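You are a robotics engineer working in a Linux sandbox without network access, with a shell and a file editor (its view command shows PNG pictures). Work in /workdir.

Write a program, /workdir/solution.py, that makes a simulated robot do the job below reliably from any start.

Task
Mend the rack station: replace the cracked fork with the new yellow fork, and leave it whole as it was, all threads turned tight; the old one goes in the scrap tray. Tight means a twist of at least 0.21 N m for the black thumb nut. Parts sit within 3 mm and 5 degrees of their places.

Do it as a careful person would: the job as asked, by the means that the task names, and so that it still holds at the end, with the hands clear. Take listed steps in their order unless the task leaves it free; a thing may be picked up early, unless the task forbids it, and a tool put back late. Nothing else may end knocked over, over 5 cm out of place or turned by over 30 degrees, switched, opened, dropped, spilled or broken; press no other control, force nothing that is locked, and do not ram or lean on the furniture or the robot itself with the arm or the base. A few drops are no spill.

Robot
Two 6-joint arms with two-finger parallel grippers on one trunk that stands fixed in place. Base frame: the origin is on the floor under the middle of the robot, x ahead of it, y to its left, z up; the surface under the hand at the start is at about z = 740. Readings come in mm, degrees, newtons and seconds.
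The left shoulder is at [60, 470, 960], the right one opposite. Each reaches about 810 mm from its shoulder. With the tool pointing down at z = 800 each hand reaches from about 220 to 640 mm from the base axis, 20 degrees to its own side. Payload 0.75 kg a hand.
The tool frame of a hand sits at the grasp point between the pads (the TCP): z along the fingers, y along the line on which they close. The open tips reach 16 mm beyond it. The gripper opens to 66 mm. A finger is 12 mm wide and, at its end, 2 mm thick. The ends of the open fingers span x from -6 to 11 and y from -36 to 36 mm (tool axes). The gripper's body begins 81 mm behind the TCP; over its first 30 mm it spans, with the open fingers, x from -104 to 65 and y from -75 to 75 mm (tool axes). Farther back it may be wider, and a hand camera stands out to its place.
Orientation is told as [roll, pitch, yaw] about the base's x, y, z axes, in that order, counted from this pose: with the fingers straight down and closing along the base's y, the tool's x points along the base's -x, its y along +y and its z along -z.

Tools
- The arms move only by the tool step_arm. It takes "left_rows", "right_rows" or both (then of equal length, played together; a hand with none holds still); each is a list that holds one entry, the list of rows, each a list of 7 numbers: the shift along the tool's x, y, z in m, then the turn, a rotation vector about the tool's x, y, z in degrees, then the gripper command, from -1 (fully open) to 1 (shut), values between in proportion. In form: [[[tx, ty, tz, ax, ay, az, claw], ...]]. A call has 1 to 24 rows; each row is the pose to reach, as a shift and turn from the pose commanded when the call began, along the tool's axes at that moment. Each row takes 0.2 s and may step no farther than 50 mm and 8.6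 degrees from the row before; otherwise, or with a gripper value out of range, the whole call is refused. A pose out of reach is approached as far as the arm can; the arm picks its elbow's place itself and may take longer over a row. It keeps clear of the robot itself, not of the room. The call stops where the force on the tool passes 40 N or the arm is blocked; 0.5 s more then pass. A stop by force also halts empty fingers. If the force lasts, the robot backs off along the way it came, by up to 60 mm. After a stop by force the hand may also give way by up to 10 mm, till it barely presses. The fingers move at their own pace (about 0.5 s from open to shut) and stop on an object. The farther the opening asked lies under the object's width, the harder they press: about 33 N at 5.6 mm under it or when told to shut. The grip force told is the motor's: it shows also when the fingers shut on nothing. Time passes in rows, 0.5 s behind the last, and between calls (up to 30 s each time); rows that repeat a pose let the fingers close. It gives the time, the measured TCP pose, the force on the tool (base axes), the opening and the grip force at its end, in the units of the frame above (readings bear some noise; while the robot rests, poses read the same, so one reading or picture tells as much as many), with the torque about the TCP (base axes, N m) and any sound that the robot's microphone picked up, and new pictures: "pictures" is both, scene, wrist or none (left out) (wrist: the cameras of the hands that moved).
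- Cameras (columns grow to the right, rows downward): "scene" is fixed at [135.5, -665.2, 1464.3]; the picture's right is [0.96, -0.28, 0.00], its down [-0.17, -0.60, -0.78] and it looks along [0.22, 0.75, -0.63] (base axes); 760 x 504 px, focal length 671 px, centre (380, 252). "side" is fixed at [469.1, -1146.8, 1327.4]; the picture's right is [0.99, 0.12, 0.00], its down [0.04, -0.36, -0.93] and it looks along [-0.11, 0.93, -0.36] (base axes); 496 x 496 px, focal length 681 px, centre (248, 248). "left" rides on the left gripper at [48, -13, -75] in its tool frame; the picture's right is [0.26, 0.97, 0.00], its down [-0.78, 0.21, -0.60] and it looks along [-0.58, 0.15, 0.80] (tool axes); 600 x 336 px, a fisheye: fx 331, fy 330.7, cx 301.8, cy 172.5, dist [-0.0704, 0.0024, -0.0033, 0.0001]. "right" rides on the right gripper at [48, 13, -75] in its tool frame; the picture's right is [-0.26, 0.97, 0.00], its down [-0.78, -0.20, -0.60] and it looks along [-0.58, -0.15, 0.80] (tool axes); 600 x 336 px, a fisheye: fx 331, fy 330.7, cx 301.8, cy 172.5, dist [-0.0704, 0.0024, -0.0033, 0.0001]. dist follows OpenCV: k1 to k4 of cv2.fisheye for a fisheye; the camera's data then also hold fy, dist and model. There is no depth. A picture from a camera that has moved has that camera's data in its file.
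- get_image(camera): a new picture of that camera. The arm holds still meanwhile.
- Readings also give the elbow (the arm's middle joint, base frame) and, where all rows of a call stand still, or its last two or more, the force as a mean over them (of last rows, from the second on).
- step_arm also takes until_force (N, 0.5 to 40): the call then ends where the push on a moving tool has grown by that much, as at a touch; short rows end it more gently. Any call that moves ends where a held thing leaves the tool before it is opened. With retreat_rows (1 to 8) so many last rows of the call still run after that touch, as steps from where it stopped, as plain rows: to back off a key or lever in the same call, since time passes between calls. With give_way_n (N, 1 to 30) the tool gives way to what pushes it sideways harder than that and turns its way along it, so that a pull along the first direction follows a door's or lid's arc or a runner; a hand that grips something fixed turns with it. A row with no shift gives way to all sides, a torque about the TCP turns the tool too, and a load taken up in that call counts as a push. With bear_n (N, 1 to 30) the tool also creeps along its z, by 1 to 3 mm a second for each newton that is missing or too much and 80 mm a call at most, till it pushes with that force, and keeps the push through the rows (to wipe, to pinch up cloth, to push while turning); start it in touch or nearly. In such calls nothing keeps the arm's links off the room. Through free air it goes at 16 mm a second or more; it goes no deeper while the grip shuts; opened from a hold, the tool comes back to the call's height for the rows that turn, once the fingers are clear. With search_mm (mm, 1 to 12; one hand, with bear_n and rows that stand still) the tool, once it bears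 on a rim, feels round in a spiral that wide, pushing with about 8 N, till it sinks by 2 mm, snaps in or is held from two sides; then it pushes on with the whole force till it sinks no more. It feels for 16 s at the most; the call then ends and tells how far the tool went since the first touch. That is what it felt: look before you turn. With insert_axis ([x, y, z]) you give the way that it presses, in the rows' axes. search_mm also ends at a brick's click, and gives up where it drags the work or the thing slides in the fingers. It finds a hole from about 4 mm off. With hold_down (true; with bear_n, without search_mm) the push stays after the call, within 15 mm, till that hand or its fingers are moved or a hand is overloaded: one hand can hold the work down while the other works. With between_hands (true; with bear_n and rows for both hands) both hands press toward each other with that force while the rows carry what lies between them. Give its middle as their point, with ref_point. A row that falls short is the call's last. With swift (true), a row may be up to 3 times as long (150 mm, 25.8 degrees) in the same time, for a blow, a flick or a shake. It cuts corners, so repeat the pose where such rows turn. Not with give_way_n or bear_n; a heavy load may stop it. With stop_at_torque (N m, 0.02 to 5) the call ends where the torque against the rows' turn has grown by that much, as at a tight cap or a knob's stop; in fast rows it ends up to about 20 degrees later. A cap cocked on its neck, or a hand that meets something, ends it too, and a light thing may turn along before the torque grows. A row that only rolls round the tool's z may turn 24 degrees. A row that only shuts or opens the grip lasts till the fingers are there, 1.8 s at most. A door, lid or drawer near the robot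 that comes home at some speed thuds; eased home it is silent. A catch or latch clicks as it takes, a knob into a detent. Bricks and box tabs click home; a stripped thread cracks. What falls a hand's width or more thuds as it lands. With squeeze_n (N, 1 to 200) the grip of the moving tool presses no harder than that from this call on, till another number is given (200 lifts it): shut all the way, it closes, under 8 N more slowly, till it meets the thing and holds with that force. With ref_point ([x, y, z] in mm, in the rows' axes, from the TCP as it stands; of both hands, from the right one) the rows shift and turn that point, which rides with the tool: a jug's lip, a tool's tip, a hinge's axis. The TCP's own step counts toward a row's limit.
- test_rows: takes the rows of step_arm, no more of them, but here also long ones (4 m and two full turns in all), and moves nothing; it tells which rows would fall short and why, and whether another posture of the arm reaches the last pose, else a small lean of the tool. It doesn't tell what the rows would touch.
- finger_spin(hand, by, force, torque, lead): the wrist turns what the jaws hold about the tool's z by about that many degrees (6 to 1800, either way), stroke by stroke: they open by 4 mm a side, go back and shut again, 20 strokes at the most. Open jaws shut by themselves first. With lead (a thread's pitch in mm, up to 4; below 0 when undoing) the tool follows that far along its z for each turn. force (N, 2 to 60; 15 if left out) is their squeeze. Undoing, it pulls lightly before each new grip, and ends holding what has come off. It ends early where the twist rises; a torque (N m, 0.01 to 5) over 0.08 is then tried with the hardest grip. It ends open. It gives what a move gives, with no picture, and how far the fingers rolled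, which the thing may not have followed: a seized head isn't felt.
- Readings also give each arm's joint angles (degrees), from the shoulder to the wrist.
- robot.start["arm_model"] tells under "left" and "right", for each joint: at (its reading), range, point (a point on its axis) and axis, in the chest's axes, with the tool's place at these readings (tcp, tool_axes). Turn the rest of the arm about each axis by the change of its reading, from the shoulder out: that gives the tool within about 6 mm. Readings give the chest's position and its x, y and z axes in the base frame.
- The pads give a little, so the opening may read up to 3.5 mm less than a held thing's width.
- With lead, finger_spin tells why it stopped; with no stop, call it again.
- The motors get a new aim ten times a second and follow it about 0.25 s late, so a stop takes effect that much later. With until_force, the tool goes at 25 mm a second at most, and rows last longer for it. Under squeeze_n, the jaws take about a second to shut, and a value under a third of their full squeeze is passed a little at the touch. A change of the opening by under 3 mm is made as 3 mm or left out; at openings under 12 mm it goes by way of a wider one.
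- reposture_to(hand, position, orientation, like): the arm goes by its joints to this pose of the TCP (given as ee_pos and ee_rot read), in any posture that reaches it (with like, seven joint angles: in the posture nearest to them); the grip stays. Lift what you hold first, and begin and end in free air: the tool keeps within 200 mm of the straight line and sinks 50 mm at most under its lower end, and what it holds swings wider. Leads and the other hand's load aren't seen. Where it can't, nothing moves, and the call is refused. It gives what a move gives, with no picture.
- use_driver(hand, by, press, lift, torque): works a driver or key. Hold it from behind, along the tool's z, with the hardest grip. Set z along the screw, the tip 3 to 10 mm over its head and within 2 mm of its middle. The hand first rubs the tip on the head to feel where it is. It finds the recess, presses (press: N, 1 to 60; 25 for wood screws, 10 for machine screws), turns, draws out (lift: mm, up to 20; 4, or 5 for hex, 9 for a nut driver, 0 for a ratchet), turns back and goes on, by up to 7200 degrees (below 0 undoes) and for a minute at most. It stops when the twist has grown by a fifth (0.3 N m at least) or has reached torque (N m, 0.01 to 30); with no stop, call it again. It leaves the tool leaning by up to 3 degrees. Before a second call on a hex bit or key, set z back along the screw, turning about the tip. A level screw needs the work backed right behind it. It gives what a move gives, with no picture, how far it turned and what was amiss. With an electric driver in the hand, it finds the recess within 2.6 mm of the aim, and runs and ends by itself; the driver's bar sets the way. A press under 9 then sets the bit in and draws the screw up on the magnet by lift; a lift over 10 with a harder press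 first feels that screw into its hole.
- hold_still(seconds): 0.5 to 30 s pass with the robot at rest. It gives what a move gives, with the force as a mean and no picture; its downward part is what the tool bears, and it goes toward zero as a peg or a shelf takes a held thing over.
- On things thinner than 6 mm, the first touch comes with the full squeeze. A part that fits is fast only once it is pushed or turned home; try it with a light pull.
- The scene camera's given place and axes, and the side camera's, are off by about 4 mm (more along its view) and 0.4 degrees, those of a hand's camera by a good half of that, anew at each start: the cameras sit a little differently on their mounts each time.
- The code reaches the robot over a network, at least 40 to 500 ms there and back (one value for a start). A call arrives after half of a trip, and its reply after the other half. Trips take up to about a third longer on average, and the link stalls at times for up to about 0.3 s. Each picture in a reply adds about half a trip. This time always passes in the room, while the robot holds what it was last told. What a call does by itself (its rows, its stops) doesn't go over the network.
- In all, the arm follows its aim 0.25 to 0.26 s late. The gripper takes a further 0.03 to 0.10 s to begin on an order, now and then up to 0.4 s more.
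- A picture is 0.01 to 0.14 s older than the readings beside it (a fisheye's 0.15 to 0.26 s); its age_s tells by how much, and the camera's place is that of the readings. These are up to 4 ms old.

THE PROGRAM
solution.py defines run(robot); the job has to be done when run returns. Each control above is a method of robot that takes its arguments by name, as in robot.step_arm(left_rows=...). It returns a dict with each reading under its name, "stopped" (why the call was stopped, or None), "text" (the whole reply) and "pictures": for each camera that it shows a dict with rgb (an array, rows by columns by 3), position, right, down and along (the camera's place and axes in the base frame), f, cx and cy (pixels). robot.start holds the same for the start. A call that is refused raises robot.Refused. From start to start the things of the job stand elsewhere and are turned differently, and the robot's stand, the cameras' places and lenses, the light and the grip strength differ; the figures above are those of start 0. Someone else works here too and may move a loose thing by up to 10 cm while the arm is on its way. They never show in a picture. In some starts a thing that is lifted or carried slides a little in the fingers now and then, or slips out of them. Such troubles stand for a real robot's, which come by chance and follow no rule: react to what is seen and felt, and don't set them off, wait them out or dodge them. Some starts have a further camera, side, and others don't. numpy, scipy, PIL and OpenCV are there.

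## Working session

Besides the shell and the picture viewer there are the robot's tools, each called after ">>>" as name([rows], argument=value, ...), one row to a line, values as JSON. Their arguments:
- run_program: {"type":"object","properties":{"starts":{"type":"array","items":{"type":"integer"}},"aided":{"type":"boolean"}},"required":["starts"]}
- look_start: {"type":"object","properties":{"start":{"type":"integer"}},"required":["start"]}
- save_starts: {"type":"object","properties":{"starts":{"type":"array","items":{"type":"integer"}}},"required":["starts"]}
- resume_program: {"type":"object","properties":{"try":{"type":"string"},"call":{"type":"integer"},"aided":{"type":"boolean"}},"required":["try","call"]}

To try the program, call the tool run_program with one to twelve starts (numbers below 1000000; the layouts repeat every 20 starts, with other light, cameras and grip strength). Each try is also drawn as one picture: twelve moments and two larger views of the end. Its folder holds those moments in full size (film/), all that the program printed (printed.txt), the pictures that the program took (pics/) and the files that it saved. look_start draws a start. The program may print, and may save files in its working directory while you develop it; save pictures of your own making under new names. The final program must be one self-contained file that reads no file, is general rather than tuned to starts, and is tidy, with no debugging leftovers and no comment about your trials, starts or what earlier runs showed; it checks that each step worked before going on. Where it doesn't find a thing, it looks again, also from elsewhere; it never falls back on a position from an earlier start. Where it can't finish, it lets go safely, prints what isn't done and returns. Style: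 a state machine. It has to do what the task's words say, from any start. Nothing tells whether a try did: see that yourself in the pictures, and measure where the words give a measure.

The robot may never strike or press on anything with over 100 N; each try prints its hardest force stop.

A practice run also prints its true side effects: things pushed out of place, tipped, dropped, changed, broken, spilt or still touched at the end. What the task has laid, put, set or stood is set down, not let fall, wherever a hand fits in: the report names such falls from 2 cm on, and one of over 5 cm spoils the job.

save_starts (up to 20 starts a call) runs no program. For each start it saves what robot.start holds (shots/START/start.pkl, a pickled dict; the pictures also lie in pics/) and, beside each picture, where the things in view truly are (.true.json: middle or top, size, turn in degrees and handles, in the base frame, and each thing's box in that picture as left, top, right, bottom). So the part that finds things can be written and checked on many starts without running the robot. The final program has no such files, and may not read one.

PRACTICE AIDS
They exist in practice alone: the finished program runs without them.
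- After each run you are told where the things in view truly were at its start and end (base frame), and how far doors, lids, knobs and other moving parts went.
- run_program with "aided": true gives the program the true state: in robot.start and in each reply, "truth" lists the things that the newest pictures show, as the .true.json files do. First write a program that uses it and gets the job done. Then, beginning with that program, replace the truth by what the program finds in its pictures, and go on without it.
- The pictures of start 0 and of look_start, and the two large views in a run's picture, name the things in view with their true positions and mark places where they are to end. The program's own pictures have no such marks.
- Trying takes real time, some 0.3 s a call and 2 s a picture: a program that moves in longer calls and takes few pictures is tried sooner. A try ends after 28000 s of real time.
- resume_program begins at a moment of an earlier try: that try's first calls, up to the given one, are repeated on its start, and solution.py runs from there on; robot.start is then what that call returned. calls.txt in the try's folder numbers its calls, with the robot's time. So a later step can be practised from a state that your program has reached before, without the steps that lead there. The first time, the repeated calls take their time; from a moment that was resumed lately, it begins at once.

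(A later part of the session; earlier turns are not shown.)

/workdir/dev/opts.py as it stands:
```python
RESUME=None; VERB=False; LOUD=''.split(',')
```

```bash
cd /workdir && cat dev/p4_view.py dev/p6_room.py
```

```text
# --------------------------------------------------------------------------
# Pictures, and the fitting of shapes to the edges in them
# --------------------------------------------------------------------------

class View:
    """One picture with its lens. Poses of things are told in the camera's frame."""

    def __init__(self, picture):
        self.rgb = np.asarray(picture["rgb"], np.float32)
        self.focus = np.array([picture["f"], picture.get("fy", picture["f"])], float)
        self.centre = np.array([picture["cx"], picture["cy"]], float)
        self.dist = np.array(picture["dist"], float) if picture.get("model") == "fisheye" else None
        u, _, v = np.linalg.svd(np.array([picture["right"], picture["down"], picture["along"]], float).T)
        self.told = pose(picture["position"], u @ v)
        self.height, self.width = self.rgb.shape[:2]
        red, green, blue = np.moveaxis(self.rgb, 2, 0)
        self.planes = np.dstack([0.35 * red + 0.5 * green + 0.15 * blue, (red + green) / 2 - blue, red - green])
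        self.light = cv2.GaussianBlur(self.planes[..., 0], (0, 0), 6)
        self.glare = cv2.dilate(cv2.GaussianBlur(self.rgb.min(2), (0, 0), 1.5), np.ones((5, 5))) > 240
        self.slopes = {}
        self.blockers = []

    def bend(self, angle):
        square = angle * angle
        k = self.dist
        return 1 + square * (k[0] + square * (k[1] + square * (k[2] + square * k[3])))

    def project(self, points):
        flat = points[..., :2]
        if self.dist is None:
            return self.centre + self.focus * flat / np.maximum(points[..., 2:], 1e-6)
        radius = np.linalg.norm(flat, axis=-1, keepdims=True) + 1e-9
        angle = np.minimum(np.arctan2(radius, points[..., 2:]), 1.5)
        return self.centre + self.focus * flat * (angle * self.bend(angle) / radius)

    def rays(self, pixels):
        flat = (np.asarray(pixels, float) - self.centre) / self.focus
        if self.dist is None:
            return unit(np.concatenate([flat, np.ones_like(flat[..., :1])], -1))
        radius = np.linalg.norm(flat, axis=-1, keepdims=True) + 1e-9
        angle = radius
        for _ in range(8):
            angle = radius / self.bend(np.minimum(angle, 1.4))
        return np.concatenate([flat * np.sin(angle) / radius, np.cos(angle)], -1)

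    def inside(self, pixels, margin=3):
        u, v = pixels[..., 0], pixels[..., 1]
        within = (u > margin) & (u < self.width - 1 - margin) & (v > margin) & (v < self.height - 1 - margin)
        if self.dist is not None:
            within &= np.hypot(u - self.centre[0], v - self.centre[1]) < 0.53 * self.width
        return within

    def glaring(self, pixels):
        u, v = np.clip(np.round(pixels), 0, (self.width - 1, self.height - 1)).astype(int).T
        return self.glare[v, u]

    def gradients(self, blur):
        smooth = cv2.GaussianBlur(self.planes, (0, 0), blur)
        return [cv2.Sobel(smooth, cv2.CV_32F, 1 - k, k) * (blur + 1) for k in (0, 1)]

    def slope(self, blur):
        """Colour gradients, across and down, against how bright and how busy the picture is around them."""
        if blur not in self.slopes:
            across, down = self.gradients(blur)
            busy = np.sqrt(cv2.GaussianBlur(np.sum(across ** 2 + down ** 2, axis=2), (0, 0), 5))
            scale = 40 / (busy + 0.3 * self.light + 60)[..., None]
            self.slopes[blur] = across * scale, down * scale
        return self.slopes[blur]


def sample(image, pixels):
    return cv2.remap(image, pixels.astype(np.float32), None, cv2.INTER_LINEAR, borderMode=cv2.BORDER_REPLICATE)


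def trace(things, rays, shrink=0.0):
    """The nearest of the things, each a shape and its pose, along rays from the camera."""
    depth = np.full(len(rays), np.inf)
    looks = np.tile(np.array(GROUND, float), (len(rays), 1))
    for shape, at in things:
        reach, look = shape.hit(inv(at)[:3, 3], rays @ at[:3, :3], shrink)
        nearer = reach < depth
        depth[nearer], looks[nearer] = reach[nearer], look[nearer]
    return depth, looks


class Edges:
    """The edges of a group of things that show in a view, and the contrast to expect across each."""

    def __init__(self, view, group, at, others=(), whole=False):
        self.view = view
        things = [(shape, at @ place) for shape, place in group]
        points, tangents = [], []
        for shape, place in things:
            own_points, own_tangents = shape.edges_from(inv(place)[:3, 3])
            points.append(carry(place, own_points))
            tangents.append(own_tangents @ place[:3, :3].T)
        points, tangents = np.concatenate(points), np.concatenate(tangents)
        pixels = view.project(points)
        along = view.project(points + 0.1 * tangents) - pixels
        distance = np.linalg.norm(points, axis=1)
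        keep = (view.inside(pixels) | whole) & (points[:, 2] > 10)
        keep &= np.linalg.norm(along, axis=1) > 0.025 * view.focus[0] / distance
        things += list(others)
        index = np.flatnonzero(keep)
        index = index[trace(things, unit(points[index]), 0.3)[0] > distance[index] - 0.5]
        points, pixels, distance = points[index], pixels[index], distance[index]
        normals = unit(along[index])[:, ::-1] * (1, -1)
        sides = [trace(things, view.rays(pixels + 1.3 * k * normals))[1] for k in (-1, 1)]
        for k, looks in () if whole else zip((-1, 1), sides):
            looks[view.glaring(pixels + 4 * k * normals) & (looks[:, 0] > 105)] = GLARE
        contrast = (sides[1] - sides[0])[:, :3]
        size, unsure = np.linalg.norm(contrast, axis=1), np.hypot(sides[0][:, 3], sides[1][:, 3])
        keep = size > 22
        for offset in () if whole else ((4, 0), (-4, 0), (0, 4), (0, -4)):
            keep &= trace(view.blockers, view.rays(pixels + offset))[0] > distance
        self.points = carry(inv(at), points[keep])
        self.normals = normals[keep]
        self.colours = unit(contrast[keep])
        self.signed = (size > unsure)[keep]
        self.weights = np.minimum(np.maximum(size, 0.7 * unsure)[keep] / 80, 1.0)

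    def thin(self, count):
        index = np.unique(np.linspace(0, len(self.points) - 1, count).astype(int))
        self.points, self.normals = self.points[index], self.normals[index]
        self.colours, self.signed, self.weights = self.colours[index], self.signed[index], self.weights[index]

    def response(self, pixels, blur):
        """How strongly the expected edges show at pixels, an array of edges by places."""
        across, down = (sample(slope, pixels) for slope in self.view.slope(blur))
        right, below = self.normals.T[:, :, None, None]
        over, along = across * right + down * below, across * below - down * right
        colours = np.where(self.signed[:, None, None], self.colours[:, None], unit(over))
        return np.sum(over * colours, 2) - 0.5 * np.abs(np.sum(along * colours, 2))

    def match(self, at, reach, blur):
        """The way to the likeliest edge along each normal, in pixels, and the trust in it."""
        pixels = self.view.project(carry(at, self.points))
        steps = np.arange(-reach - 0.5, reach + 0.75, 0.5)
        profile = self.response(pixels[:, None] + steps[None, :, None] * self.normals[:, None], blur)
        left, middle, right = profile[:, :-2], profile[:, 1:-1], profile[:, 2:]
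        quality = np.where((middle >= left) & (middle > right) & (middle > 8), middle / (np.abs(middle) + 40), 0)
        best = (quality * np.exp(-0.5 * (steps[1:-1] / (0.7 * reach)) ** 2)).argmax(1)
        pick = np.arange(len(best)), best
        shift = 0.25 * (left[pick] - right[pick]) / np.minimum(left[pick] - 2 * middle[pick] + right[pick], -1e-6)
        return steps[1:-1][best] + np.clip(shift, -0.5, 0.5), quality[pick]

    def score(self, at):
        """The share of the expected edges that are found in place."""
        if len(self.points) < 8:
            return 0.0
        way, quality = self.match(at, 2.5, 0.8)
        return float(np.sum(self.weights * np.minimum(quality * 2, 1) * np.exp(-0.5 * (way / 1.2) ** 2))
                     / self.weights.sum())


def image_motion(view, at, points):
    """How the points' pixels move with a nudge of their pose: points by 2 by 6."""
    placed = carry(at, points)
    pixels = view.project(placed)
    shift = np.stack([(view.project(placed + 0.05 * axis) - pixels) / 0.05 for axis in np.eye(3)], -1)
    return np.concatenate([shift, np.radians(1) * np.cross((placed - at[:3, 3])[:, None], shift)], -1)


class Fit:
    """Where a group lies in the camera's frame, how sure that is, and how well its edges show."""

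    def __init__(self, at, doubt, score=0.0, count=0):
        self.at, self.doubt, self.score, self.count = at, doubt, score, count


def refine(view, group, at, guess, doubt, others=(), reaches=(6, 4, 3, 2.5, 2.5)):
    """Draws the group from the pose at on to the nearest edges; guess and doubt are what was known before."""
    known = np.linalg.inv(doubt)
    edges, stiffness = None, known
    for k, reach in enumerate(reaches):
        if k % 2 == 0:
            edges = Edges(view, group, at, others)
        if len(edges.points) < 8:
            return Fit(guess, doubt)
        way, quality = edges.match(at, reach, max(0.8, reach / 4))
        motion = np.einsum("nij,ni->nj", image_motion(view, at, edges.points), edges.normals)
        pull, step = known @ between(at, guess), np.zeros(6)
        for width in (0.7, 0.45, 0.35):
            weight = 0.6 * edges.weights * quality / (1 + ((way - motion @ step) / (width * reach)) ** 2) ** 2
            stiffness = known + motion.T @ (motion * weight[:, None])
            step = np.linalg.solve(stiffness, pull + motion.T @ (weight * way))
        at = nudge(at, step)
    return Fit(at, np.linalg.inv(stiffness), edges.score(at), len(edges.points))


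def locate(view, group, guess, doubt, others=(), tries=3):
    """Finds the group in the view within the doubt about its guessed pose."""
    edges = Edges(view, group, guess, others)
    if len(edges.points) < 8:
        return Fit(guess, doubt)
    random = np.random.default_rng(0)
    edges.thin(160)
    pixels = view.project(carry(guess, edges.points))
    root = np.linalg.cholesky(doubt)
    motion = image_motion(view, guess, edges.points) @ root
    _, sizes, axes = np.linalg.svd(motion.reshape(-1, 6) / np.sqrt(len(pixels)), full_matrices=False)
    if sizes[0] < 1.5:
        return refine(view, group, guess, guess, doubt, others)
    motion = motion @ axes.T
    count = int(np.clip(20 * np.prod(np.maximum(sizes / 1.5, 1)), 300, 5000))
    pool = random.normal(0, 1.2, (count, 6)) * np.minimum(sizes / 3, 1)
    for blur, kept in ((3.0, 40), (2.0, 25), (1.2, 0)):
        found = edges.response(pixels[:, None] + np.einsum("nij,pj->npi", motion, pool), blur)
        merit = edges.weights @ (found / (np.abs(found) + 30)) / edges.weights.sum() - 0.004 * np.sum(pool ** 2, 1)
        pool = pool[np.argsort(-merit)]
        if kept:
            children = np.repeat(distinct(pool, sizes, blur, kept), 40, 0)
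            children[np.arange(len(children)) % 40 > 0] += (
                random.normal(0, 1, (len(children) // 40 * 39, 6)) * np.minimum(0.7 * blur / sizes, 0.6))
            pool = children
    starts = [nudge(guess, root @ axes.T @ z) for z in distinct(pool, sizes, 4.0, tries)]
    fits = [refine(view, group, start, guess, doubt, others) for start in starts]
    known = np.linalg.inv(doubt)
    return max(fits, key=lambda f: f.score - 0.004 * between(f.at, guess) @ known @ between(f.at, guess))


def distinct(pool, sizes, apart, count):
    """The first members of the pool that lie some pixels apart."""
    chosen = pool[:1]
    for member in pool[1:400]:
        if len(chosen) < count and np.linalg.norm((chosen - member) * sizes, axis=1).min() > apart:
            chosen = np.r_[chosen, member[None]]
    return chosen




def scan(view, camera, group, spots, yaws, others=(), tint=None, count=5):
    """Tries the group upright at all the spots and yaws. Gives the likeliest poses, the best first."""
    back = inv(camera)
    middle = carry(group[0][1], group[0][0].middle)
    centres = carry(back, spots + middle[2] * UP)
    pixels, distance = view.project(centres), np.linalg.norm(centres, axis=1)
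    keep = view.inside(pixels) & (trace([(shape, back @ at) for shape, at in others], unit(centres))[0] > distance)
    if tint is not None:
        chroma = np.array(tint[1:3]) / np.linalg.norm(tint[1:3])
        tinted = view.planes[..., 1:] @ chroma / (view.planes[..., 0] + 30) > 0.2
        keep &= sample(cv2.dilate(tinted.astype(np.uint8), np.ones((7, 7))), pixels[None])[0] > 0
    spots, distance = spots[keep], distance[keep]
    tiles = np.unique(np.floor(spots[:, :2] / 120), axis=0, return_inverse=True)[1].ravel()
    found = []
    for tile in np.unique(tiles):
        members = spots[tiles == tile]
        centre = members.mean(0)
        blur = float(np.clip(round(3.0 * view.focus[0] / distance[tiles == tile].mean()), 2, 5))
        for yaw in yaws:
            at = upright(*centre, yaw) @ pose(-middle * (1, 1, 0))
            edges = Edges(view, group, back @ at, whole=True)
            if len(edges.points) < 8:
                continue
            edges.thin(70)
            pixels = view.project(carry(back, carry(at, edges.points)[:, None] + (members - centre)))
            strength = edges.response(pixels, blur) * view.inside(pixels)
            merit = edges.weights @ (strength / (np.abs(strength) + 30)) / edges.weights.sum()
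            found += [(merit[k], pose(members[k] - centre) @ at) for k in np.argsort(-merit)[:12]]
    chosen = []
    for _, at in sorted(found, key=lambda entry: -entry[0]):
        if len(chosen) < count and all(np.linalg.norm(between(at, other) * (1, 1, 1, 0, 0, 0.6)) > 12 for other in chosen):
            chosen.append(at)
    return chosen


def grid(x0, x1, y0, y1, step):
    """Spots on the table."""
    x, y = np.meshgrid(np.arange(x0, x1, step), np.arange(y0, y1, step), indexing="ij")
    return np.stack([x, y, np.full(x.shape, TABLE_Z)], -1).reshape(-1, 3)
# --------------------------------------------------------------------------
# The room that is left on the table
# --------------------------------------------------------------------------

CELL = 2.0
CELLS = grid(0, 900, -700, 700, CELL).reshape(450, 700, 3)
STAND_FRONT, STAND_TOP, STAND_BERTH = 180.0, 837.0, 66.0
CLUTTER_HEIGHT = 45.0
LEAFLET_HEIGHT, LEAFLET_SLOPE = 270.0, 1.4


def cells(points):
    index = np.round((points[..., :2] - CELLS[0, 0, :2]) / CELL).astype(int)
    return np.clip(index, 0, np.array(CELLS.shape[:2]) - 1)


def widened(image, margin):
    size = 2 * int(round(margin / CELL)) + 1
    return cv2.dilate(image, cv2.getStructuringElement(cv2.MORPH_ELLIPSE, (size, size)))


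def tops(things):
    """The height of the things over each cell, zero where there are none."""
    heights = np.zeros(CELLS.shape[:2], np.float32)
    for corners in sorted((carry(at, hull) for shape, at in things for hull in shape.hulls), key=lambda c: c[:, 2].max()):
        cv2.fillConvexPoly(heights, cv2.convexHull(cells(corners)[:, ::-1].astype(np.int32)), float(corners[:, 2].max()))
    return heights


def bare_vote(view, camera, things):
    """For each cell: 1 where it shows as the plain top that the things stand on, -1 where not, 0 where it is hidden."""
    local = carry(inv(camera), CELLS)
    pixels = view.project(local)
    shown = view.inside(pixels) & (local[..., 2] > 0)
    shown[shown] = np.isinf(trace([(shape, inv(camera) @ at) for shape, at in things] + view.blockers, unit(local[shown]))[0])
    plain = shown & (sample(np.linalg.norm(np.dstack(view.gradients(1.5)), axis=2) / (view.light + 30), pixels) < 1.2)
    taken = tops(things)
    seeds = plain & (widened(taken, 45) > 0) & (widened(taken, 15) == 0)
    if seeds.sum() < 200:
        return np.zeros(shown.shape)
    colours = sample(cv2.GaussianBlur(view.planes, (0, 0), 1.5), pixels)
    usual = np.median(colours[seeds], axis=0)
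    plain &= np.all(np.abs(colours - usual) < usual[0] * np.array([0.35, 0.09, 0.07]), axis=2)
    return shown * (2.0 * joined(plain, seeds) - 1)


def joined(region, seeds):
    """The pieces of the region that hold a fair share of the seeds."""
    labels = cv2.connectedComponents(cv2.erode(region.astype(np.uint8), np.ones((3, 3))), connectivity=4)[1]
    votes = np.bincount(labels[seeds], minlength=labels.max() + 1)
    votes[0] = 0
    return widened((votes[labels] > 0.04 * seeds.sum()).astype(np.uint8), 4) > 0


def ground_heights(sights, things, station):
    """Heights to keep above: the table where it is bare, the leaflet behind the station, clutter elsewhere."""
    votes = np.array([bare_vote(view, camera, things) for view, camera in sights])
    under = widened(tops(things), 24) > 0
    bare = joined(under | (votes.max(0) > 0) & (votes.sum(0) >= 0), under)
    pieces, sizes = cv2.connectedComponentsWithStats((~bare).astype(np.uint8))[1:3]
    bare |= sizes[pieces, cv2.CC_STAT_AREA] < 150
    inward = CELL * cv2.distanceTransform((~bare).astype(np.uint8), cv2.DIST_L2, 5)
    behind = carry(inv(station), CELLS)[..., 0] > 40
    heights = TABLE_Z + ~bare * np.minimum(6 + LEAFLET_SLOPE * inward, np.where(behind, LEAFLET_HEIGHT, CLUTTER_HEIGHT))
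    heights[CELLS[..., 0] < STAND_FRONT] = STAND_TOP
    return heights.astype(np.float32)


def sheet(x0, x1, y0, y1, z, step):
    x, y = np.meshgrid(*(np.linspace(a, b, int((b - a) / step) + 2) for a, b in ((x0, x1), (y0, y1))))
    return np.c_[x.ravel(), y.ravel(), np.full(x.size, z)]


HAND_BODY = np.r_[sheet(-33, 33, -78, 78, -78, 14), sheet(40, 68, -28, 28, -72, 14), sheet(-126, -45, -28, 28, -83, 14)]
FINGER = np.concatenate([sheet(np.interp(-z, (-16, 16, 67), (-3, -12, -31)), np.interp(-z, (-16, 16, 67), (10, 15, 26)),
                               0, np.interp(-z, (-16, 16, 67), (2, 15, 33)), z, 7)
                         for z in (16, 8, 0, -8, -16, -26, -36, -50, -67)])


def finger_points(gap):
    points = FINGER + (0, gap / 2, 0)
    return np.r_[points, points * (1, -1, 1)]


class Relief:
    """The heights of everything on the table, to test hands and their loads against."""

    def __init__(self, ground, things):
        self.heights = {0: np.maximum(ground, tops(things))}

    def room(self, points, margin):
        """How far the points stay above everything within the margin around them."""
        if margin not in self.heights:
            self.heights[margin] = widened(self.heights[0], margin)
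        index = cells(points)
        return float(np.min(points[:, 2] - self.heights[margin][index[:, 0], index[:, 1]]))

    def admits(self, tool, gap, extra=0):
        """Whether a hand fits in at this pose, with some extra margin for its body."""
        return ((extra < 0 or tool[0, 3] > STAND_FRONT + STAND_BERTH)
                and self.room(carry(tool, HAND_BODY), 8 + extra) > 6 + extra / 2
                and self.room(carry(tool, finger_points(gap)), 4) > 0)
```

```bash
cd /workdir && cat dev/p5_arm.py
```

```text
# --------------------------------------------------------------------------
# The arms
# --------------------------------------------------------------------------

TOOL_LENGTH = 199.75
FULL_REACH = 604.5
WRIST_REACH = 601.0
FULL_GAP = 66.0
PLAY = np.array([0.32, 0.8, 0.42, 0.09, 0.17, 0.36])
SAG = np.array([0.0, -0.03, -0.8, -0.1, 0.35, 0.0])
STRETCH_SAG = np.array([0.0, -0.36, 0.58, 0.0, -0.3, 0.0])
JOINT_MARGIN = np.array([5.0, 5.0, 5.0, 5.0, 5.0, 9.0])
LEAST_WRIST_BEND = 11.0
SOFT_LANDING = (8, 15, 15, 12, 9, 6, 4, 3, 2, 1.5, 1, 0.5, 0.2, 0, 0)
TIPS = pose((0, 0, 13))
WANDER = np.array([1.0, 1.0, 1.0, 0.4, 0.4, 0.4])


class Chain:
    """An arm's six joints."""

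    def __init__(self, model, chest):
        used = [k for k, axis in enumerate(model["axis"]) if any(axis)]
        self.used = used
        self.rest = np.array(model["at"], float)[used]
        self.limits = np.array(model["range"], float)[used]
        self.limits[4, 0] = LEAST_WRIST_BEND
        self.axes = unit(np.array(model["axis"], float)[used] @ chest[:3, :3].T)
        self.points = carry(chest, np.array(model["point"], float)[used])
        u, _, v = np.linalg.svd(np.array(model["tool_axes"], float).T)
        self.tool = chest @ pose(model["tcp"], u @ v)
        self.shoulder = self.points[1]
        self.clockwise = np.sign(self.axes[5] @ self.tool[:3, 2])

    def forward(self, joints):
        """The tool's pose, and how it is nudged by a degree of each joint."""
        link = np.eye(4)
        axes, points = [], []
        for axis, point, swing in zip(self.axes, self.points, turn(self.axes * (joints - self.rest)[:, None])):
            axes.append(link[:3, :3] @ axis)
            points.append(carry(link, point))
            link = link @ pose(point - swing @ point, swing)
        tool = link @ self.tool
        return tool, np.r_[np.radians(1) * np.cross(axes, tool[:3, 3] - points).T, np.array(axes).T]

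    def seed(self, target):
        """Joint angles in the usual posture, with the shoulder and the wrist turned toward the target."""
        joints = self.rest.copy()
        before, after = self.tool[:2, 3] - self.shoulder[:2], target[:2, 3] - self.shoulder[:2]
        joints[0] += np.sign(self.axes[0][2]) * wrap(np.degrees(np.arctan2(*after[::-1]) - np.arctan2(*before[::-1])))
        joints[5] += self.clockwise * yaw_of(inv(self.forward(joints)[0]) @ target)
        return joints

    def solve(self, target, joints):
        joints = np.array(joints, float)
        wrist = target[:3, 3] - TOOL_LENGTH * target[:3, 2] - self.shoulder
        target = pose(-unit(wrist) * max(np.linalg.norm(wrist) - FULL_REACH, 0)) @ target
        for _ in range(40):
            tool, jacobian = self.forward(joints)
            miss = between(tool, target)
            if np.abs(miss).max() < 0.003:
                break
            step = np.linalg.solve(jacobian.T @ jacobian + 1e-5 * np.eye(6), jacobian.T @ miss)
            joints += step * min(1, 15 / np.abs(step).max())
            joints[2] = max(joints[2], 14.0)
        return joints

    def stretch(self, tool):
        return np.linalg.norm(tool[:3, 3] - TOOL_LENGTH * tool[:3, 2] - self.shoulder)


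class Arm:
    """One arm. Poses given to it are true ones; it allows for its own misreading and its joints' friction."""

    def __init__(self, robot, side):
        self.robot, self.side = robot, side
        start = robot.start
        u, _, v = np.linalg.svd(np.array(start["chest axes"], float).T)
        self.chain = Chain(start["arm_model"][side], pose(start["chest position"], u @ v))
        self.absorb(start)
        self.aim = self.read.copy()
        self.claw = -1.0
        self.sag = SAG.copy()
        self.lead = np.zeros(6)
        self.bias = np.zeros(18)
        self.bias_doubt = spread(1.5, 1, 1, 2.5, 2.5, 2, 10, 10, 3, 1, 1, 1.5, *WANDER)
        self.last_seen = self.read.copy()
        view = View(start["pictures"][side])
        self.mount = inv(locate(view, fingers(self.gap), inv(view.told) @ self.read, spread(2, 2, 2.5, .25, .25, .25)).at)

    def absorb(self, reply):
        def value(name):
            return reply[f"{self.side}_{name}"]

        self.read = pose(value("ee_pos"), Rotation.from_euler("xyz", value("ee_rot"), degrees=True).as_matrix() @ DOWN)
        self.joints = self.chain.solve(self.read, np.array(value("joint angles"), float)[self.chain.used])
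        self.gap, self.grip = value("finger_gap"), value("finger_force")
        self.force, self.torque = np.array(value("ft_force"), float), np.array(value("torque"), float)

    # What the arm reads against where it is.

    def bias_map(self, joints):
        return np.c_[self.chain.forward(joints)[1], np.eye(6), np.eye(6)]

    @property
    def tool(self):
        return nudge(self.read, self.bias_map(self.joints) @ self.bias)

    def as_read(self, target):
        read, joints = target, self.chain.seed(target)
        for _ in range(3):
            joints = self.chain.solve(read, joints)
            read = nudge(target, -self.bias_map(joints) @ self.bias)
        return read

    def wander(self):
        """Lets the local part of the misreading fade with the way travelled."""
        step = between(self.last_seen, self.read)
        kept = np.exp(-(1.0 + np.linalg.norm(step[:3]) + np.linalg.norm(step[3:])) / 150)
        fade = np.r_[np.ones(12), np.full(6, kept)]
        self.bias *= fade
        self.bias_doubt *= np.outer(fade, fade)
        self.bias_doubt[12:, 12:] += (1 - kept ** 2) * spread(*WANDER)
        self.last_seen = self.read.copy()

    def tool_doubt(self):
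        mapping = self.bias_map(self.joints)
        return mapping @ self.bias_doubt @ mapping.T

    def learn(self, tool, doubt):
        """Takes in that the tool is at this pose, which leaves this doubt."""
        mapping = self.bias_map(self.joints)
        before = self.tool_doubt()
        gain = self.bias_doubt @ mapping.T @ np.linalg.inv(before)
        self.bias = self.bias + gain @ (between(self.read, tool) - mapping @ self.bias)
        self.bias_doubt = self.bias_doubt - gain @ (before - doubt) @ gain.T

    # Seeing.

    def look(self):
        view = View(self.robot.get_image(camera=self.side)["pictures"][self.side])
        view.blockers = [(shape, inv(self.mount) @ place) for shape, place in fingers(self.gap)]
        self.wander()
        return view

    def sight(self, view, group, at, doubt=np.zeros((6, 6)), others=(), least=0.5):
        """Finds a group near the pose at, and learns from that where the tool is. Gives its pose and the fit."""
        tool, own = self.tool, self.tool_doubt()
        back = inv(tool @ self.mount)
        turned = np.kron(np.eye(2), back[:3, :3])
        lever = np.eye(6)
        lever[:3, 3:] = np.radians(1) * np.cross(np.eye(3), at[:3, 3] - tool[:3, 3]).T
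        moved = -turned @ lever
        prior = moved @ own @ moved.T + turned @ doubt @ turned.T
        fit = locate(view, group, back @ at, prior, [(shape, back @ place) for shape, place in others])
        if fit.score < least:
            return None, fit
        known = np.linalg.inv(prior)
        at = nudge(at, doubt @ turned.T @ known @ between(back @ at, fit.at))
        gain = own @ moved.T @ known
        self.learn(at @ inv(self.mount @ fit.at), own - gain @ (prior - fit.doubt) @ gain.T)
        return at, fit

    # Moving.

    def within_reach(self, target, lift=0.0):
        """The target, leant about the fingertips as little as lets the arm reach it and a lift above it."""
        high = raised(target, lift)
        spare = WRIST_REACH + self.chain.stretch(high) - self.chain.stretch(self.as_read(high))
        axis = unit(np.cross(target[:3, 3] - self.chain.shoulder, UP))
        for lean in np.arange(0, 45, 0.5):
            leant = nudge(target @ TIPS, np.r_[0, 0, 0, lean * axis]) @ inv(TIPS)
            if self.chain.stretch(raised(leant, lift)) <= spare:
                break
        return leant

    def joints_at(self, read):
        joints = self.chain.solve(read, self.chain.seed(read))
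        joints[5] = wrap(joints[5])
        return joints

    def reaches(self, target, lift):
        """Whether the target and a lift above it lie within the arm's length and its joints' ranges."""
        if self.chain.stretch(raised(target, lift)) > WRIST_REACH + 25:
            return False
        read = self.as_read(raised(target, lift))
        joints = self.joints_at(read)
        low, high = self.chain.limits.T + JOINT_MARGIN * np.array([[1], [-1]])
        return self.chain.stretch(read) <= WRIST_REACH + 1 and bool(np.all((joints > low) & (joints < high)))

    def send(self, aims, **options):
        """Plays commanded poses as rows."""
        rows = []
        for aim in aims:
            step = inv(self.aim) @ aim
            rows.append([*map(float, step[:3, 3] / 1000), *map(float, turn_of(step)), float(self.claw)])
        reply = self.robot.step_arm(**{f"{self.side}_rows": [rows]}, **options)
        self.absorb(reply)
        self.aim = self.read if reply["stopped"] or "out of reach" in reply["text"] else aims[-1]
        return reply

    def play_joints(self, path):
        """Plays commanded joint angles, in as many rows and calls as they need."""
        aims, last = [], self.aim
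        for joints in path:
            step = between(last, self.chain.forward(joints)[0])
            count = int(max(np.linalg.norm(step[:3]) / 48, np.linalg.norm(step[3:]) / 8.2)) + 1
            aims += [nudge(last, step * (k + 1) / count) for k in range(count)]
            last = aims[-1]
        for k in range(0, len(aims), 24):
            reply = self.send(aims[k:k + 24])
            if self.aim is self.read:
                break
        return reply

    def follow(self, way, free=True, fade=1.0):
        """Goes through these joint angles, each joint led by its friction's play; free moves teach the sag."""
        begin, path = self.joints, []
        for before, joints in zip([begin, *way], way):
            self.lead = np.clip(fade * self.lead + (joints - before) / 0.1, -1, 1)
            path.append(joints + self.sag + STRETCH_SAG / np.sin(np.radians(joints[2] / 2)) + self.lead * PLAY)
        reply = self.play_joints(path)
        if free and not reply["stopped"]:
            short = way[-1] - self.joints
            self.sag += 0.5 * short / max(1.0, np.abs(short).max() / 1.5)
        return reply

    def course(self, begin, end, pace):
        """Read poses on the straight way, with the wrist turning the way that its range allows."""
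        twist = self.chain.clockwise * (self.joints_at(end)[5] - self.joints_at(begin)[5])
        step = between(begin, end @ rolled(-twist))
        count = int(max(np.linalg.norm(step[:3]) / pace, np.linalg.norm(step[3:] + twist * end[:3, 2]) / 7)) + 1
        shares = [*np.arange(1, count) / count, 1 - 0.4 / count, 1 - 0.1 / count, 1, 1]
        return [nudge(begin, step * share) @ rolled(twist * share) for share in shares]

    def way_through(self, reads):
        way = [self.joints]
        for read in reads:
            way.append(self.chain.solve(read, way[-1]))
        return way[1:]

    def go(self, target, pace=30.0, free=True, wiggle=0.0):
        """Goes straight to the target by pace a row, the wrist circling by wiggle degrees on the way."""
        way = self.way_through(self.course(self.read, self.as_read(self.within_reach(target)), pace))
        for k in range(len(way) - 3):
            way[k] = way[k] + wiggle * np.array([0, 0, 0, np.cos(1.1 * k), np.sin(1.1 * k), 2 * np.sin(0.7 * k)])
        return self.follow(way, free)

    def settle(self, target, flat, height):
        """Lands on the target anew until it is met within flat and height, which widen try by try. Tells if it is."""
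        goal = self.as_read(target)
        for slack in (1, 1, 1.2, 1.4, 1.7, 2.0, 2.3, 2.6):
            miss = between(self.read, goal) / slack
            if np.linalg.norm(miss[:2]) <= flat and abs(miss[2]) <= height and np.abs(miss[3:]).max() <= flat:
                return True
            self.follow(self.way_through(raised(goal, rise) for rise in SOFT_LANDING), fade=0.8)
        return False

    @property
    def twist(self):
        """Where the wrist stands in its range, clockwise from above."""
        return self.chain.clockwise * self.joints[5]

    def roll(self, angle, pace=23.0, rest=0, **options):
        """Turns the wrist alone, clockwise from above for angles above zero, and rests for so many rows."""
        count = int(abs(angle) / pace) + 1
        aims = [self.aim @ rolled(angle * (k + 1) / count) for k in range(count)]
        reply = self.send(aims + aims[-1:] * rest, **options)
        if reply["stopped"]:
            self.follow([self.joints], free=False)
        return reply

    @property
    def resistance(self):
        """The torque against a clockwise turn of the wrist."""
        return -self.torque @ self.read[:3, 2]

    def fingers_to(self, gap, **options):
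        self.claw = 1 - 2 * gap / FULL_GAP
        return self.send([self.aim] * 2, **options)


def raised(a, height):
    return pose((0, 0, height)) @ a


def rolled(angle):
    return pose(matrix=turn((0, 0, angle)))


def hand_at(x, y, z, yaw, lean=0.0):
    """The tool pointing down, its fingers swung by lean away from its camera's side."""
    return upright(x, y, z, yaw) @ pose(matrix=turn((0, -lean, 0)) @ DOWN)



def pinch_at(x, y, z, yaw, lean=0.0):
    """The same, with the middle of the fingertips at that place."""
    return hand_at(x, y, z, yaw, lean) @ pose((-3.5, 0, -14))
```

```bash
cd /workdir && cat dev/p7_plan.py dev/rec.py
```

```text
# --------------------------------------------------------------------------
# The parts, and the choice of arm, grip and place for each move
# --------------------------------------------------------------------------

Place = Enum("Place", "SEAT TABLE TRAY HAND LOST")
BETWEEN_ARMS = pose((320, 0, TABLE_Z))
EASY_REACH = 550.0
SPINNING_GRIP = hand_at(0, 0, 25, 0)


class Setback(Exception):
    """A step has not worked out."""


class Part:
    """A loose thing: what is known of its kind, and where it is believed to be."""

    def __init__(self, name, shape, seat=None, grips=(), width=0.0, opening=FULL_GAP, lead=0.0, rest=0.0, period=360,
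                 tint=None):
        self.name, self.shape, self.seat, self.grips = name, shape, seat, grips
        self.width, self.opening = width, opening
        self.lead, self.rest = lead, rest
        self.period, self.tint = period, tint
        self.top = shape.points[:, 2].max()
        self.cloud = shape.points[::3]
        self.place, self.at = Place.LOST, None
        self.tight = self.run_down = True

    @property
    def lift(self):
        """How far it must rise in its seat's direction to come free."""
        return self.lead + 8

    @property
    def group(self):
        return [(self.shape, pose())]


class Kit:
    """All loose things of the job. A part's lead is the height over its seat at which it meets its pins or studs."""

    def __init__(self):
        fork_grips = [hand_at(-18, 0, 20, 0, 20), hand_at(-22, 0, 18.5, 180, -18), hand_at(-28, 0, 19, 0),
                      hand_at(-30, 0, 19, 180), hand_at(-16, 0, 20, 0, 32), hand_at(-20, 0, 20, 180, 20),
                      hand_at(-20, 0, 18.5, 0, -18)]
        bar_grips = [pinch_at(0, 5 * side, 6.3, -90 * side, lean) for lean in (0, 14, 28, -12) for side in (1, -1)]
        nut_grips = [pinch_at(0, 0, 12, side * yaw, lean) for yaw in (50, 20, 80) for lean in (0, 24) for side in (1, -1)]
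        holder_grips = [pinch_at(0, 0, 62.5, side * yaw, lean) for yaw in (60, 30, 90, 0, 135) for lean in (0, 20)
                        for side in (1, -1)]
        fork = dict(seat=pose((0, 0, BLOCK_TOP)), grips=fork_grips, width=55.0, lead=PIN_TOP - BLOCK_TOP)
        self.old_fork = Part("the cracked fork", OLD_FORK, tint=OCHRE, **fork)
        self.new_fork = Part("the yellow fork", NEW_FORK, tint=YELLOW, **fork)
        self.bar = Part("the clamp bar", BAR, pose((0, 0, BAR_SEAT)), bar_grips, 23.6, 40.0, STUD_TOP - BAR_SEAT, period=180)
        self.nuts = [Part(f"the {name} nut", NUT, pose((0, side * STUD_Y, NUT_SEAT)),
                          nut_grips, 28.6, 44.0, STUD_TOP - NUT_SEAT, rest=8.0, period=0)
                     for name, side in (("right", -1), ("left", 1))]
        self.holder = Part("the tool holder", HOLDER, pose((SLOT_X, 0, HOLDER_SEAT)), holder_grips, 29.5, period=180)
        self.tray = Part("the scrap tray", TRAY, period=180, tint=RED)
        self.all = [self.old_fork, self.new_fork, self.bar, *self.nuts, self.holder, self.tray]

    def things(self, *but):
        return [(part.shape, part.at) for part in self.all if part not in but and part.place not in (Place.HAND, Place.LOST)]

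    def nut_to_turn(self):
        """Once the forks are changed: a nut that only lies on its stud, else the higher loose one if both are on."""
        loose = [nut for nut in self.nuts if nut.place is self.new_fork.place is Place.SEAT and not nut.tight]
        if not all(nut.place is Place.SEAT for nut in self.nuts):
            loose = [nut for nut in loose if not nut.run_down]
        return max(loose, key=lambda nut: nut.at[2, 3], default=None)

    def need(self):
        """The part that has to move next and its goal, or None when all are where they belong."""
        if self.old_fork.place is Place.SEAT:
            for part in (self.holder, *self.nuts, self.bar):
                if part.place is Place.SEAT:
                    return part, Place.TABLE
        if self.old_fork.place is not Place.TRAY:
            return self.old_fork, Place.TRAY
        for part in (self.new_fork, self.bar, *self.nuts[::-1], self.holder):
            if part.place is not Place.SEAT:
                return part, Place.SEAT
        return None


@dataclass
class Move:
    """One part's way from its start to a target; grip is the tool's pose in the part's frame."""
    part: Part
    arm: Arm
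    grip: np.ndarray
    start: np.ndarray
    goal: Place
    target: np.ndarray


class Planner:
    """Finds a way for one part among all the others. Variants above zero shuffle the choice of spots."""

    def __init__(self, part, kit, arms, station, ground, variant=0):
        self.part, self.kit, self.arms, self.station, self.variant = part, kit, arms, station, variant
        self.relief = Relief(ground, [(BASE, station)] + kit.things(part))
        self.seat = station @ part.seat
        self.extra = 0

    def can(self, arm, tool, lift=12.0):
        return (arm.chain.stretch(tool) < WRIST_REACH + 25 and self.relief.admits(tool, self.part.opening, self.extra)
                and arm.reaches(tool, lift))

    def holds(self):
        """Each arm with each grip, the better ones first: an arm near its full stretch is unsteady."""
        def stretch(arm, grip):
            return arm.chain.stretch(self.seat @ grip)

        if self.part in self.kit.nuts and self.part.place is Place.SEAT:
            arm = min(self.arms, key=lambda arm: stretch(arm, SPINNING_GRIP))
            facing = np.sign(self.seat[1, 3] - arm.chain.shoulder[1])
            return [(arm, inv(self.seat) @ arm.within_reach(self.seat @ rolled(facing * yaw) @ SPINNING_GRIP, self.part.lift))
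                    for yaw in (50, 20, 80)]
        ranked = [(k / 4 + max(stretch(arm, grip) - EASY_REACH, 0) / 15 + stretch(arm, grip) / 1000, arm, grip)
                  for k, grip in enumerate(self.part.grips) for arm in self.arms]
        return [hold[1:] for hold in sorted(ranked, key=lambda hold: hold[0])]

    def starts(self, at, holds, seated=False):
        """The holds that can take the part at this pose, each with that pose as turned for it."""
        turns = (0,) if self.part.period or seated else sorted(range(-150, 181, 30), key=abs)
        for arm, grip in holds:
            for angle in turns:
                if self.can(arm, at @ rolled(angle) @ grip, self.part.lift if seated else 12.0):
                    yield arm, grip, at @ rolled(angle)
                    break

    def targets(self, goal):
        """The poses that the part may be put in, the better ones first."""
        if goal is Place.SEAT:
            return [self.seat]
        if goal is Place.TRAY:
            spots = carry(self.kit.tray.at, sheet(-36, 36, -16, 16, TRAY_FLOOR, 9))
            spots, margin = spots[np.argsort(np.linalg.norm(spots - self.kit.tray.at[:3, 3], axis=1))], 8
        else:
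            spots, margin = self.free_spots(), 16 + self.extra
        yaws = yaw_of(self.part.at) + np.array(sorted(range(-165, 181, 15), key=abs))
        centring = pose(-self.part.shape.middle * (1, 1, 0))
        turned = [rolled(yaw) @ centring for yaw in yaws[:1 if self.part is self.kit.holder else None]]
        clouds = [carry(at, self.part.cloud) for at in turned]
        return (pose(spot) @ at for spot in spots for at, cloud in zip(turned, clouds)
                if self.relief.room(cloud + spot, margin) > -0.5)

    def free_spots(self):
        """Bare spots around the station: near it for low parts, away from all work for the tall holder."""
        x, y = self.station[:2, 3]
        spots = grid(x - 210, x + 31, y - 285, y + 271, 15)

        def away(at):
            return np.linalg.norm(spots - at[:3, 3], axis=1)

        if self.part is self.kit.holder:
            work = [self.station, self.kit.tray.at, self.kit.new_fork.at @ pose(NEW_FORK.middle)]
            cost = -np.min([away(at) for at in work], axis=0) - 0.5 * away(BETWEEN_ARMS)
        elif self.part in (self.kit.old_fork, self.kit.new_fork):
            cost = away(BETWEEN_ARMS)
        else:
            cost = away(self.seat) + 2 * np.maximum(170 - away(BETWEEN_ARMS), 0)
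        cost += np.random.default_rng([self.variant, self.kit.all.index(self.part)]).normal(0, 25 * self.variant, len(spots))
        return [spot for spot in spots[np.argsort(cost)]
                if self.relief.room(spot[None], 44 if self.part is self.kit.holder else 30) > -0.5]

    def ends(self, goal, holds):
        """Each target with each of the holds that can bring the part there."""
        for target in self.targets(goal):
            for hold in holds:
                if self.can(hold[0], target @ hold[1], self.part.lift if goal is Place.SEAT else 12.0):
                    yield hold, target

    def fetch(self, goal):
        """The move that brings the part to the goal, or to a spot on the table from where another hold can."""
        part, holds, seated = self.part, self.holds(), self.part.place is Place.SEAT
        for relay, self.extra in ((False, 10), (False, 0), (True, 10), (True, 0), (False, -4), (True, -4)):
            starts = list(self.starts(self.seat if seated else part.at, holds, seated))
            later = [hold for hold in holds if relay and any(self.ends(goal, [hold]))]
            if not starts or relay and not later:
                continue
            for (arm, grip, at), target in self.ends(Place.TABLE if relay else goal, starts):
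                if not relay or any(self.starts(target, later)):
                    return Move(part, arm, grip, at, Place.TABLE if relay else goal, target)
        return None

    def put_away(self, arm, grip, goal, wished):
        """The target for the part that this arm holds: the one wished for, if that will do."""
        grip, self.extra = raised(grip, 4), -4
        if self.relief.room(carry(wished, self.part.cloud), 6) > -0.5:
            for angle in (0,) if self.part.period else sorted(range(-165, 181, 15), key=abs):
                if self.can(arm, wished @ rolled(angle) @ grip):
                    return wished @ rolled(angle)
        for self.extra in (10, 0, -4):
            for _, target in self.ends(goal, [(arm, grip)]):
                return target
        raise Setback(f"there is no room for {self.part.name}")


def rehearse(kit, arms, station, ground, variant, first=None):
    """Plays the rest of the job through in thought, after a first need if given. Gives the moves and whether they end it."""
    states = [(part.place, part.at) for part in kit.all]
    moves, need = [], first or kit.need()
    while need and len(moves) < 16:
        move = Planner(need[0], kit, arms, station, ground, variant).fetch(need[1])
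        if move is None:
            break
        moves.append(move)
        move.part.place, move.part.at = move.goal, move.target
        need = kit.need()
    for part, (place, at) in zip(kit.all, states):
        part.place, part.at = place, at
    return moves, need is None


def next_move(kit, arms, station, ground):
    """The first move of a way that ends the job, else of the way that gets farthest."""
    nut = kit.nut_to_turn()
    first = (nut, Place.SEAT) if nut else None
    parked = [part for part in (kit.holder, kit.bar, *kit.nuts) if part.place is Place.TABLE]
    trials = [(variant, first) for variant in range(6)]
    trials += [(variant, (part, Place.TABLE)) for variant in (1, 3) for part in parked]
    best = []
    for variant, opening in trials:
        moves, whole = rehearse(kit, arms, station, ground, variant, opening)
        if whole:
            return moves[0]
        if opening == first and len(moves) > len(best):
            best = moves
    if not best:
        raise Setback(f"no hand can move {(first or kit.need())[0].name}")
    return best[0]




# ---- development wrapper ----
import pickle as _pk, traceback as _tb, sys as _sys, io as _io, os as _os, glob as _glob, time as _time
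np.set_printoptions(precision=1,suppress=True,linewidth=200)
_out=open('out.txt','w')
class _Rec:
    def __init__(s,r,start,n0=0): s.__dict__.update(r=r,start=start,log=[('start',{},start)],n0=n0,last=r.start,seen={})
    @property
    def n(s): return s.n0+len(s.log)-1
    def __getattr__(s,n):
        a=getattr(s.r,n)
        if n=='Refused': return a
        def f(**k):
            res=a(**k); s.log.append((n,k,res)); s.__dict__['last']={**s.last,**res}
            if res.get('stopped') and 'torque grew' not in res['stopped'] or res.get('sound'): say('  !',str(res.get('stopped'))[:90],res.get('sound') or '')
            if 'out of reach' in res.get('text',''): say('  ! out of reach')
            return res
        return f
def say(*a): print(REC.n,*[('%.2f'%x if isinstance(x,(float,np.floating)) else x) for x in a],file=_out,flush=True)
def _nm(J,shape): return {BASE:'base',NUT:'nut',BAR:'bar',OLD_FORK:'old',NEW_FORK:'new',HOLDER:'holder',TRAY:'tray'}.get(shape,'fingers')
_TN={'old':'cracked fork','new':'yellow fork','bar':'clamp bar','nut':'black thumb nut','holder':'empty tool holder','tray':'scrap tray'}
def _truth(J,part,at):
    T=REC.last.get('truth') or []; S0=getattr(J,'S0',None)
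    c=[t for t in T if t['name']==_TN[_nm(J,part.shape)]]
    if not c or S0 is None: return ''
    mid=carry(S0@inv(J.station)@at,part.shape.middle); t=min(c,key=lambda t:np.linalg.norm(t['centre']-mid))
    return 'true-belief %s yaw %.0f tilt %.0f/%.0f'%(np.round(t['centre']-mid).astype(int),wrap(t['yaw']+90-yaw_of(S0@inv(J.station)@at),180) if part.period else 0,t['tilt'],tilt_of(at))
def _odd(J):
    r=[]
    for t in REC.last.get('truth',[]):
        c=[p for p in J.kit.all if _TN[_nm(J,p.shape)]==t['name'] and p.at is not None and p.place is not Place.LOST]
        if t['name'] in _TN.values() and not any(np.linalg.norm(carry(J.S0@inv(J.station)@p.at,p.shape.middle)-t['centre'])<5 and t['tilt']<5 for p in c):
            r.append('%s %s yaw %d tilt %d'%(t['name'],carry(inv(J.S0),t['centre']).astype(int),t['yaw'],t['tilt']))
    return r
def _patch(cls,name):
    def deco(f):
        old=getattr(cls,name); setattr(cls,name,lambda *a,**k:f(old,*a,**k))
    return deco
@_patch(Arm,'sight')
def _(old,arm,view,group,at,*a,**k):
    t0=arm.tool; r=old(arm,view,group,at,*a,**k); nm=_nm(JOB,group[0][0]); d=between(t0,arm.tool)
    if nm=='base':
        if r[1].count>20 and (r[1].score<.42 or np.abs(d).max()>2 and STATE not in('SURVEY','APPROACH')) or VERB: say('  see',arm.side[0],r[1].score,r[1].count,d)
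    elif nm=='nut' and STATE in LOUD and a and a[0][2,2]>4: say('  gauge',r[1].score,r[1].count,'h',float(JOB.nut_height()),'saw',None if r[0] is None else float(r[0][2,3]-836))
    elif r[0] is None or r[1].score<.5 or np.abs(between(at,r[0])).max()>2.5 or VERB: say('  '+nm,r[1].score,r[1].count,None if r[0] is None else between(at,r[0])[[0,1,5]],d if np.abs(d).max()>1 else '')
    return r
@_patch(Job,'watch_load')
def _(old,J,arm,view,load):
    h=J.held; old(J,arm,view,load); d=between(h,J.held); back=inv(arm.tool@arm.mount); at=inv(arm.mount)@J.held
    e=Edges(view,load.group,at,[(s,back@p) for s,p in J.things()]); sc=e.score(at)
    if VERB or sc<.45 or np.abs(d).max()>2.5: say('  held',sc,len(e.points),d,_truth(J,load,arm.tool@J.held))
@_patch(Job,'pick_out')
def _(old,J,view,camera,group,*a,**k):
    r=old(J,view,camera,group,*a,**k); (VERB or STATE!='SURVEY' or STATE in LOUD) and say('  pick',_nm(J,group[0][0]),r[1],None if r[0] is None else (r[0][:2,3],round(yaw_of(r[0])))); return r
def _rel(J):
    m=J.move; arm=m.arm
    if m.part.place is Place.HAND: return 'part',between(pose(),inv(m.target)@arm.tool@J.held)
    return 'tool',between(pose(),inv(m.part.at@m.grip)@arm.tool)[:3]
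@_patch(Job,'go')
def _(old,J,arm,target,**k):
    try: old(J,arm,target,**k)
    finally:
        if (VERB or STATE in LOUD) and J.move and k.get('pace',30)<3: say('  go' if k.get('free') is False else '  fly',_rel(J)[1],'lag %.1f'%between(arm.tool,target)[2],'Fz %.0f'%arm.force[2])
@_patch(Arm,'settle')
def _(old,arm,target,*a,**k):
    n=REC.n; r=old(arm,target,*a,**k)
    if VERB or REC.n-n>5: say('  settle',REC.n-n,between(arm.tool,target))
    return r
@_patch(Arm,'roll')
def _(old,arm,angle,*a,**k):
    t=arm.twist; r=old(arm,angle,*a,**k)
    if arm.gap<35 and (VERB or STATE in LOUD): say('  roll %.0f got %.1f'%(angle,arm.twist-t),'T',float(arm.resistance),'e5 %.1f'%yaw_of(inv(arm.read)@arm.aim),'z',float((inv(JOB.station)@arm.tool)[2,3]),'gap',arm.gap)
    return r
def _objects(J): return dict([('robot',J.robot),('job',J),('kit',J.kit)]+[(a.side,a) for a in J.arms]+[(p.name,p) for p in J.kit.all])
_SKIP=('robot','chain','shape','grips','cloud','arms','kit','all','seat','width','opening','lead_','rest','period','tint','top','name')
def _snap(J,state):
    objs=_objects(J); ids={id(o):k for k,o in objs.items()}
    data={k:{a:(('MOVE',vars(v)) if isinstance(v,Move) else ('PLACE',v.name) if isinstance(v,Place) else v) for a,v in vars(o).items() if a not in _SKIP and not (a=='lead' and isinstance(o,Part))} for k,o in objs.items() if k not in('robot','kit')}
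    class P(_pk.Pickler):
        def persistent_id(s,o): return ids.get(id(o)) or ('@'+o.name if isinstance(o,Place) else None)
    b=_io.BytesIO(); P(b).dump(data); SNAPS[REC.n]=(state.name,b.getvalue())
def _restore(J,blob):
    objs=_objects(J)
    class U(_pk.Unpickler):
        def persistent_load(s,k): return Place[k[1:]] if k[0]=='@' else objs[k]
    for k,d in U(_io.BytesIO(blob)).load().items():
        for a,v in d.items(): setattr(objs[k],a,Move(**v[1]) if isinstance(v,tuple) and v and isinstance(v[0],str) and v[0]=='MOVE' else Place[v[1]] if isinstance(v,tuple) and v and isinstance(v[0],str) and v[0]=='PLACE' else v)
def _state(st):
    @_patch(Job,st.name.lower())
    def _(old,J):
        global STATE
        STATE=st.name; _snap(J,st); m=J.move; t0=_time.process_time()
        if st.name=='APPROACH':
            gi=[i for i,q in enumerate(m.part.grips) if np.allclose(q,m.grip)]
            say('==',m.part.name,m.arm.side,'grip',gi,'~%.0f'%tilt_of(m.grip),'%.0f'%m.arm.chain.stretch(J.station@m.part.seat@m.grip),m.part.place.name,'->',m.goal.name,(inv(J.station)@m.target)[:2,3],'t=%d'%REC.last['time_s'])
        elif st.name not in('CHOOSE','GRASP','SET_DOWN','UNSCREW','SURVEY'): say(st.name)
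        try: r=old(J)
        except Exception as e: say('  SETBACK',repr(e)[:200]); raise
        finally:
            if st.name=='SEARCH' and hasattr(J,'S0'): say('  truth',_odd(J))
        if st.name=='SURVEY':
            tr={t['name']:t for t in REC.start.get('truth',[])}
            if 'clamp bar' in tr: J.S0=upright(*tr['clamp bar']['centre'][:2],740)
            cv2.imwrite('ground.png',np.clip(Relief(J.ground,J.things()).heights[0]-740,0,127).astype(np.uint8)[::-1,::-1]*2)
        if st.name in('LOWER_ON','SLIDE_IN') and _truth(J,m.part,m.part.at): say('  placed',between(m.target,m.part.at),_truth(J,m.part,m.part.at))
        if _time.process_time()-t0>25: say('  cpu',_time.process_time()-t0)
        return r
for _s in State:
    if _s.name!='DONE': _state(_s)
SNAPS={}; STATE=''; EXP=None; FIX=lambda J:None
exec(open('/workdir/dev/opts.py').read())
def run(robot):
    global REC,JOB
    try:
        if RESUME:
            old=_pk.load(open(_glob.glob('/workdir/runs/%s*/snaps.pkl'%RESUME[0])[0],'rb')); name,blob=old['snaps'][RESUME[1]]
            SNAPS.update({k:v for k,v in old['snaps'].items() if k<RESUME[1]})
            REC=_Rec(robot,old['start'],RESUME[1]); JOB=Job(REC); _restore(JOB,blob); FIX(JOB); EXP(JOB) if EXP else JOB.run(State[name])
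        else:
            REC=_Rec(robot,robot.start); JOB=Job(REC); EXP(JOB) if EXP else JOB.run()
        say('END t=%d setbacks %d'%(REC.last['time_s'],JOB.setbacks))
    except Exception: say(_tb.format_exc()); print(_tb.format_exc()[-900:])
    finally:
        _pk.dump(dict(start=REC.start,snaps=SNAPS),open('snaps.pkl','wb')); _pk.dump([None]*REC.n0+REC.log,open('log.pkl','wb'))
```

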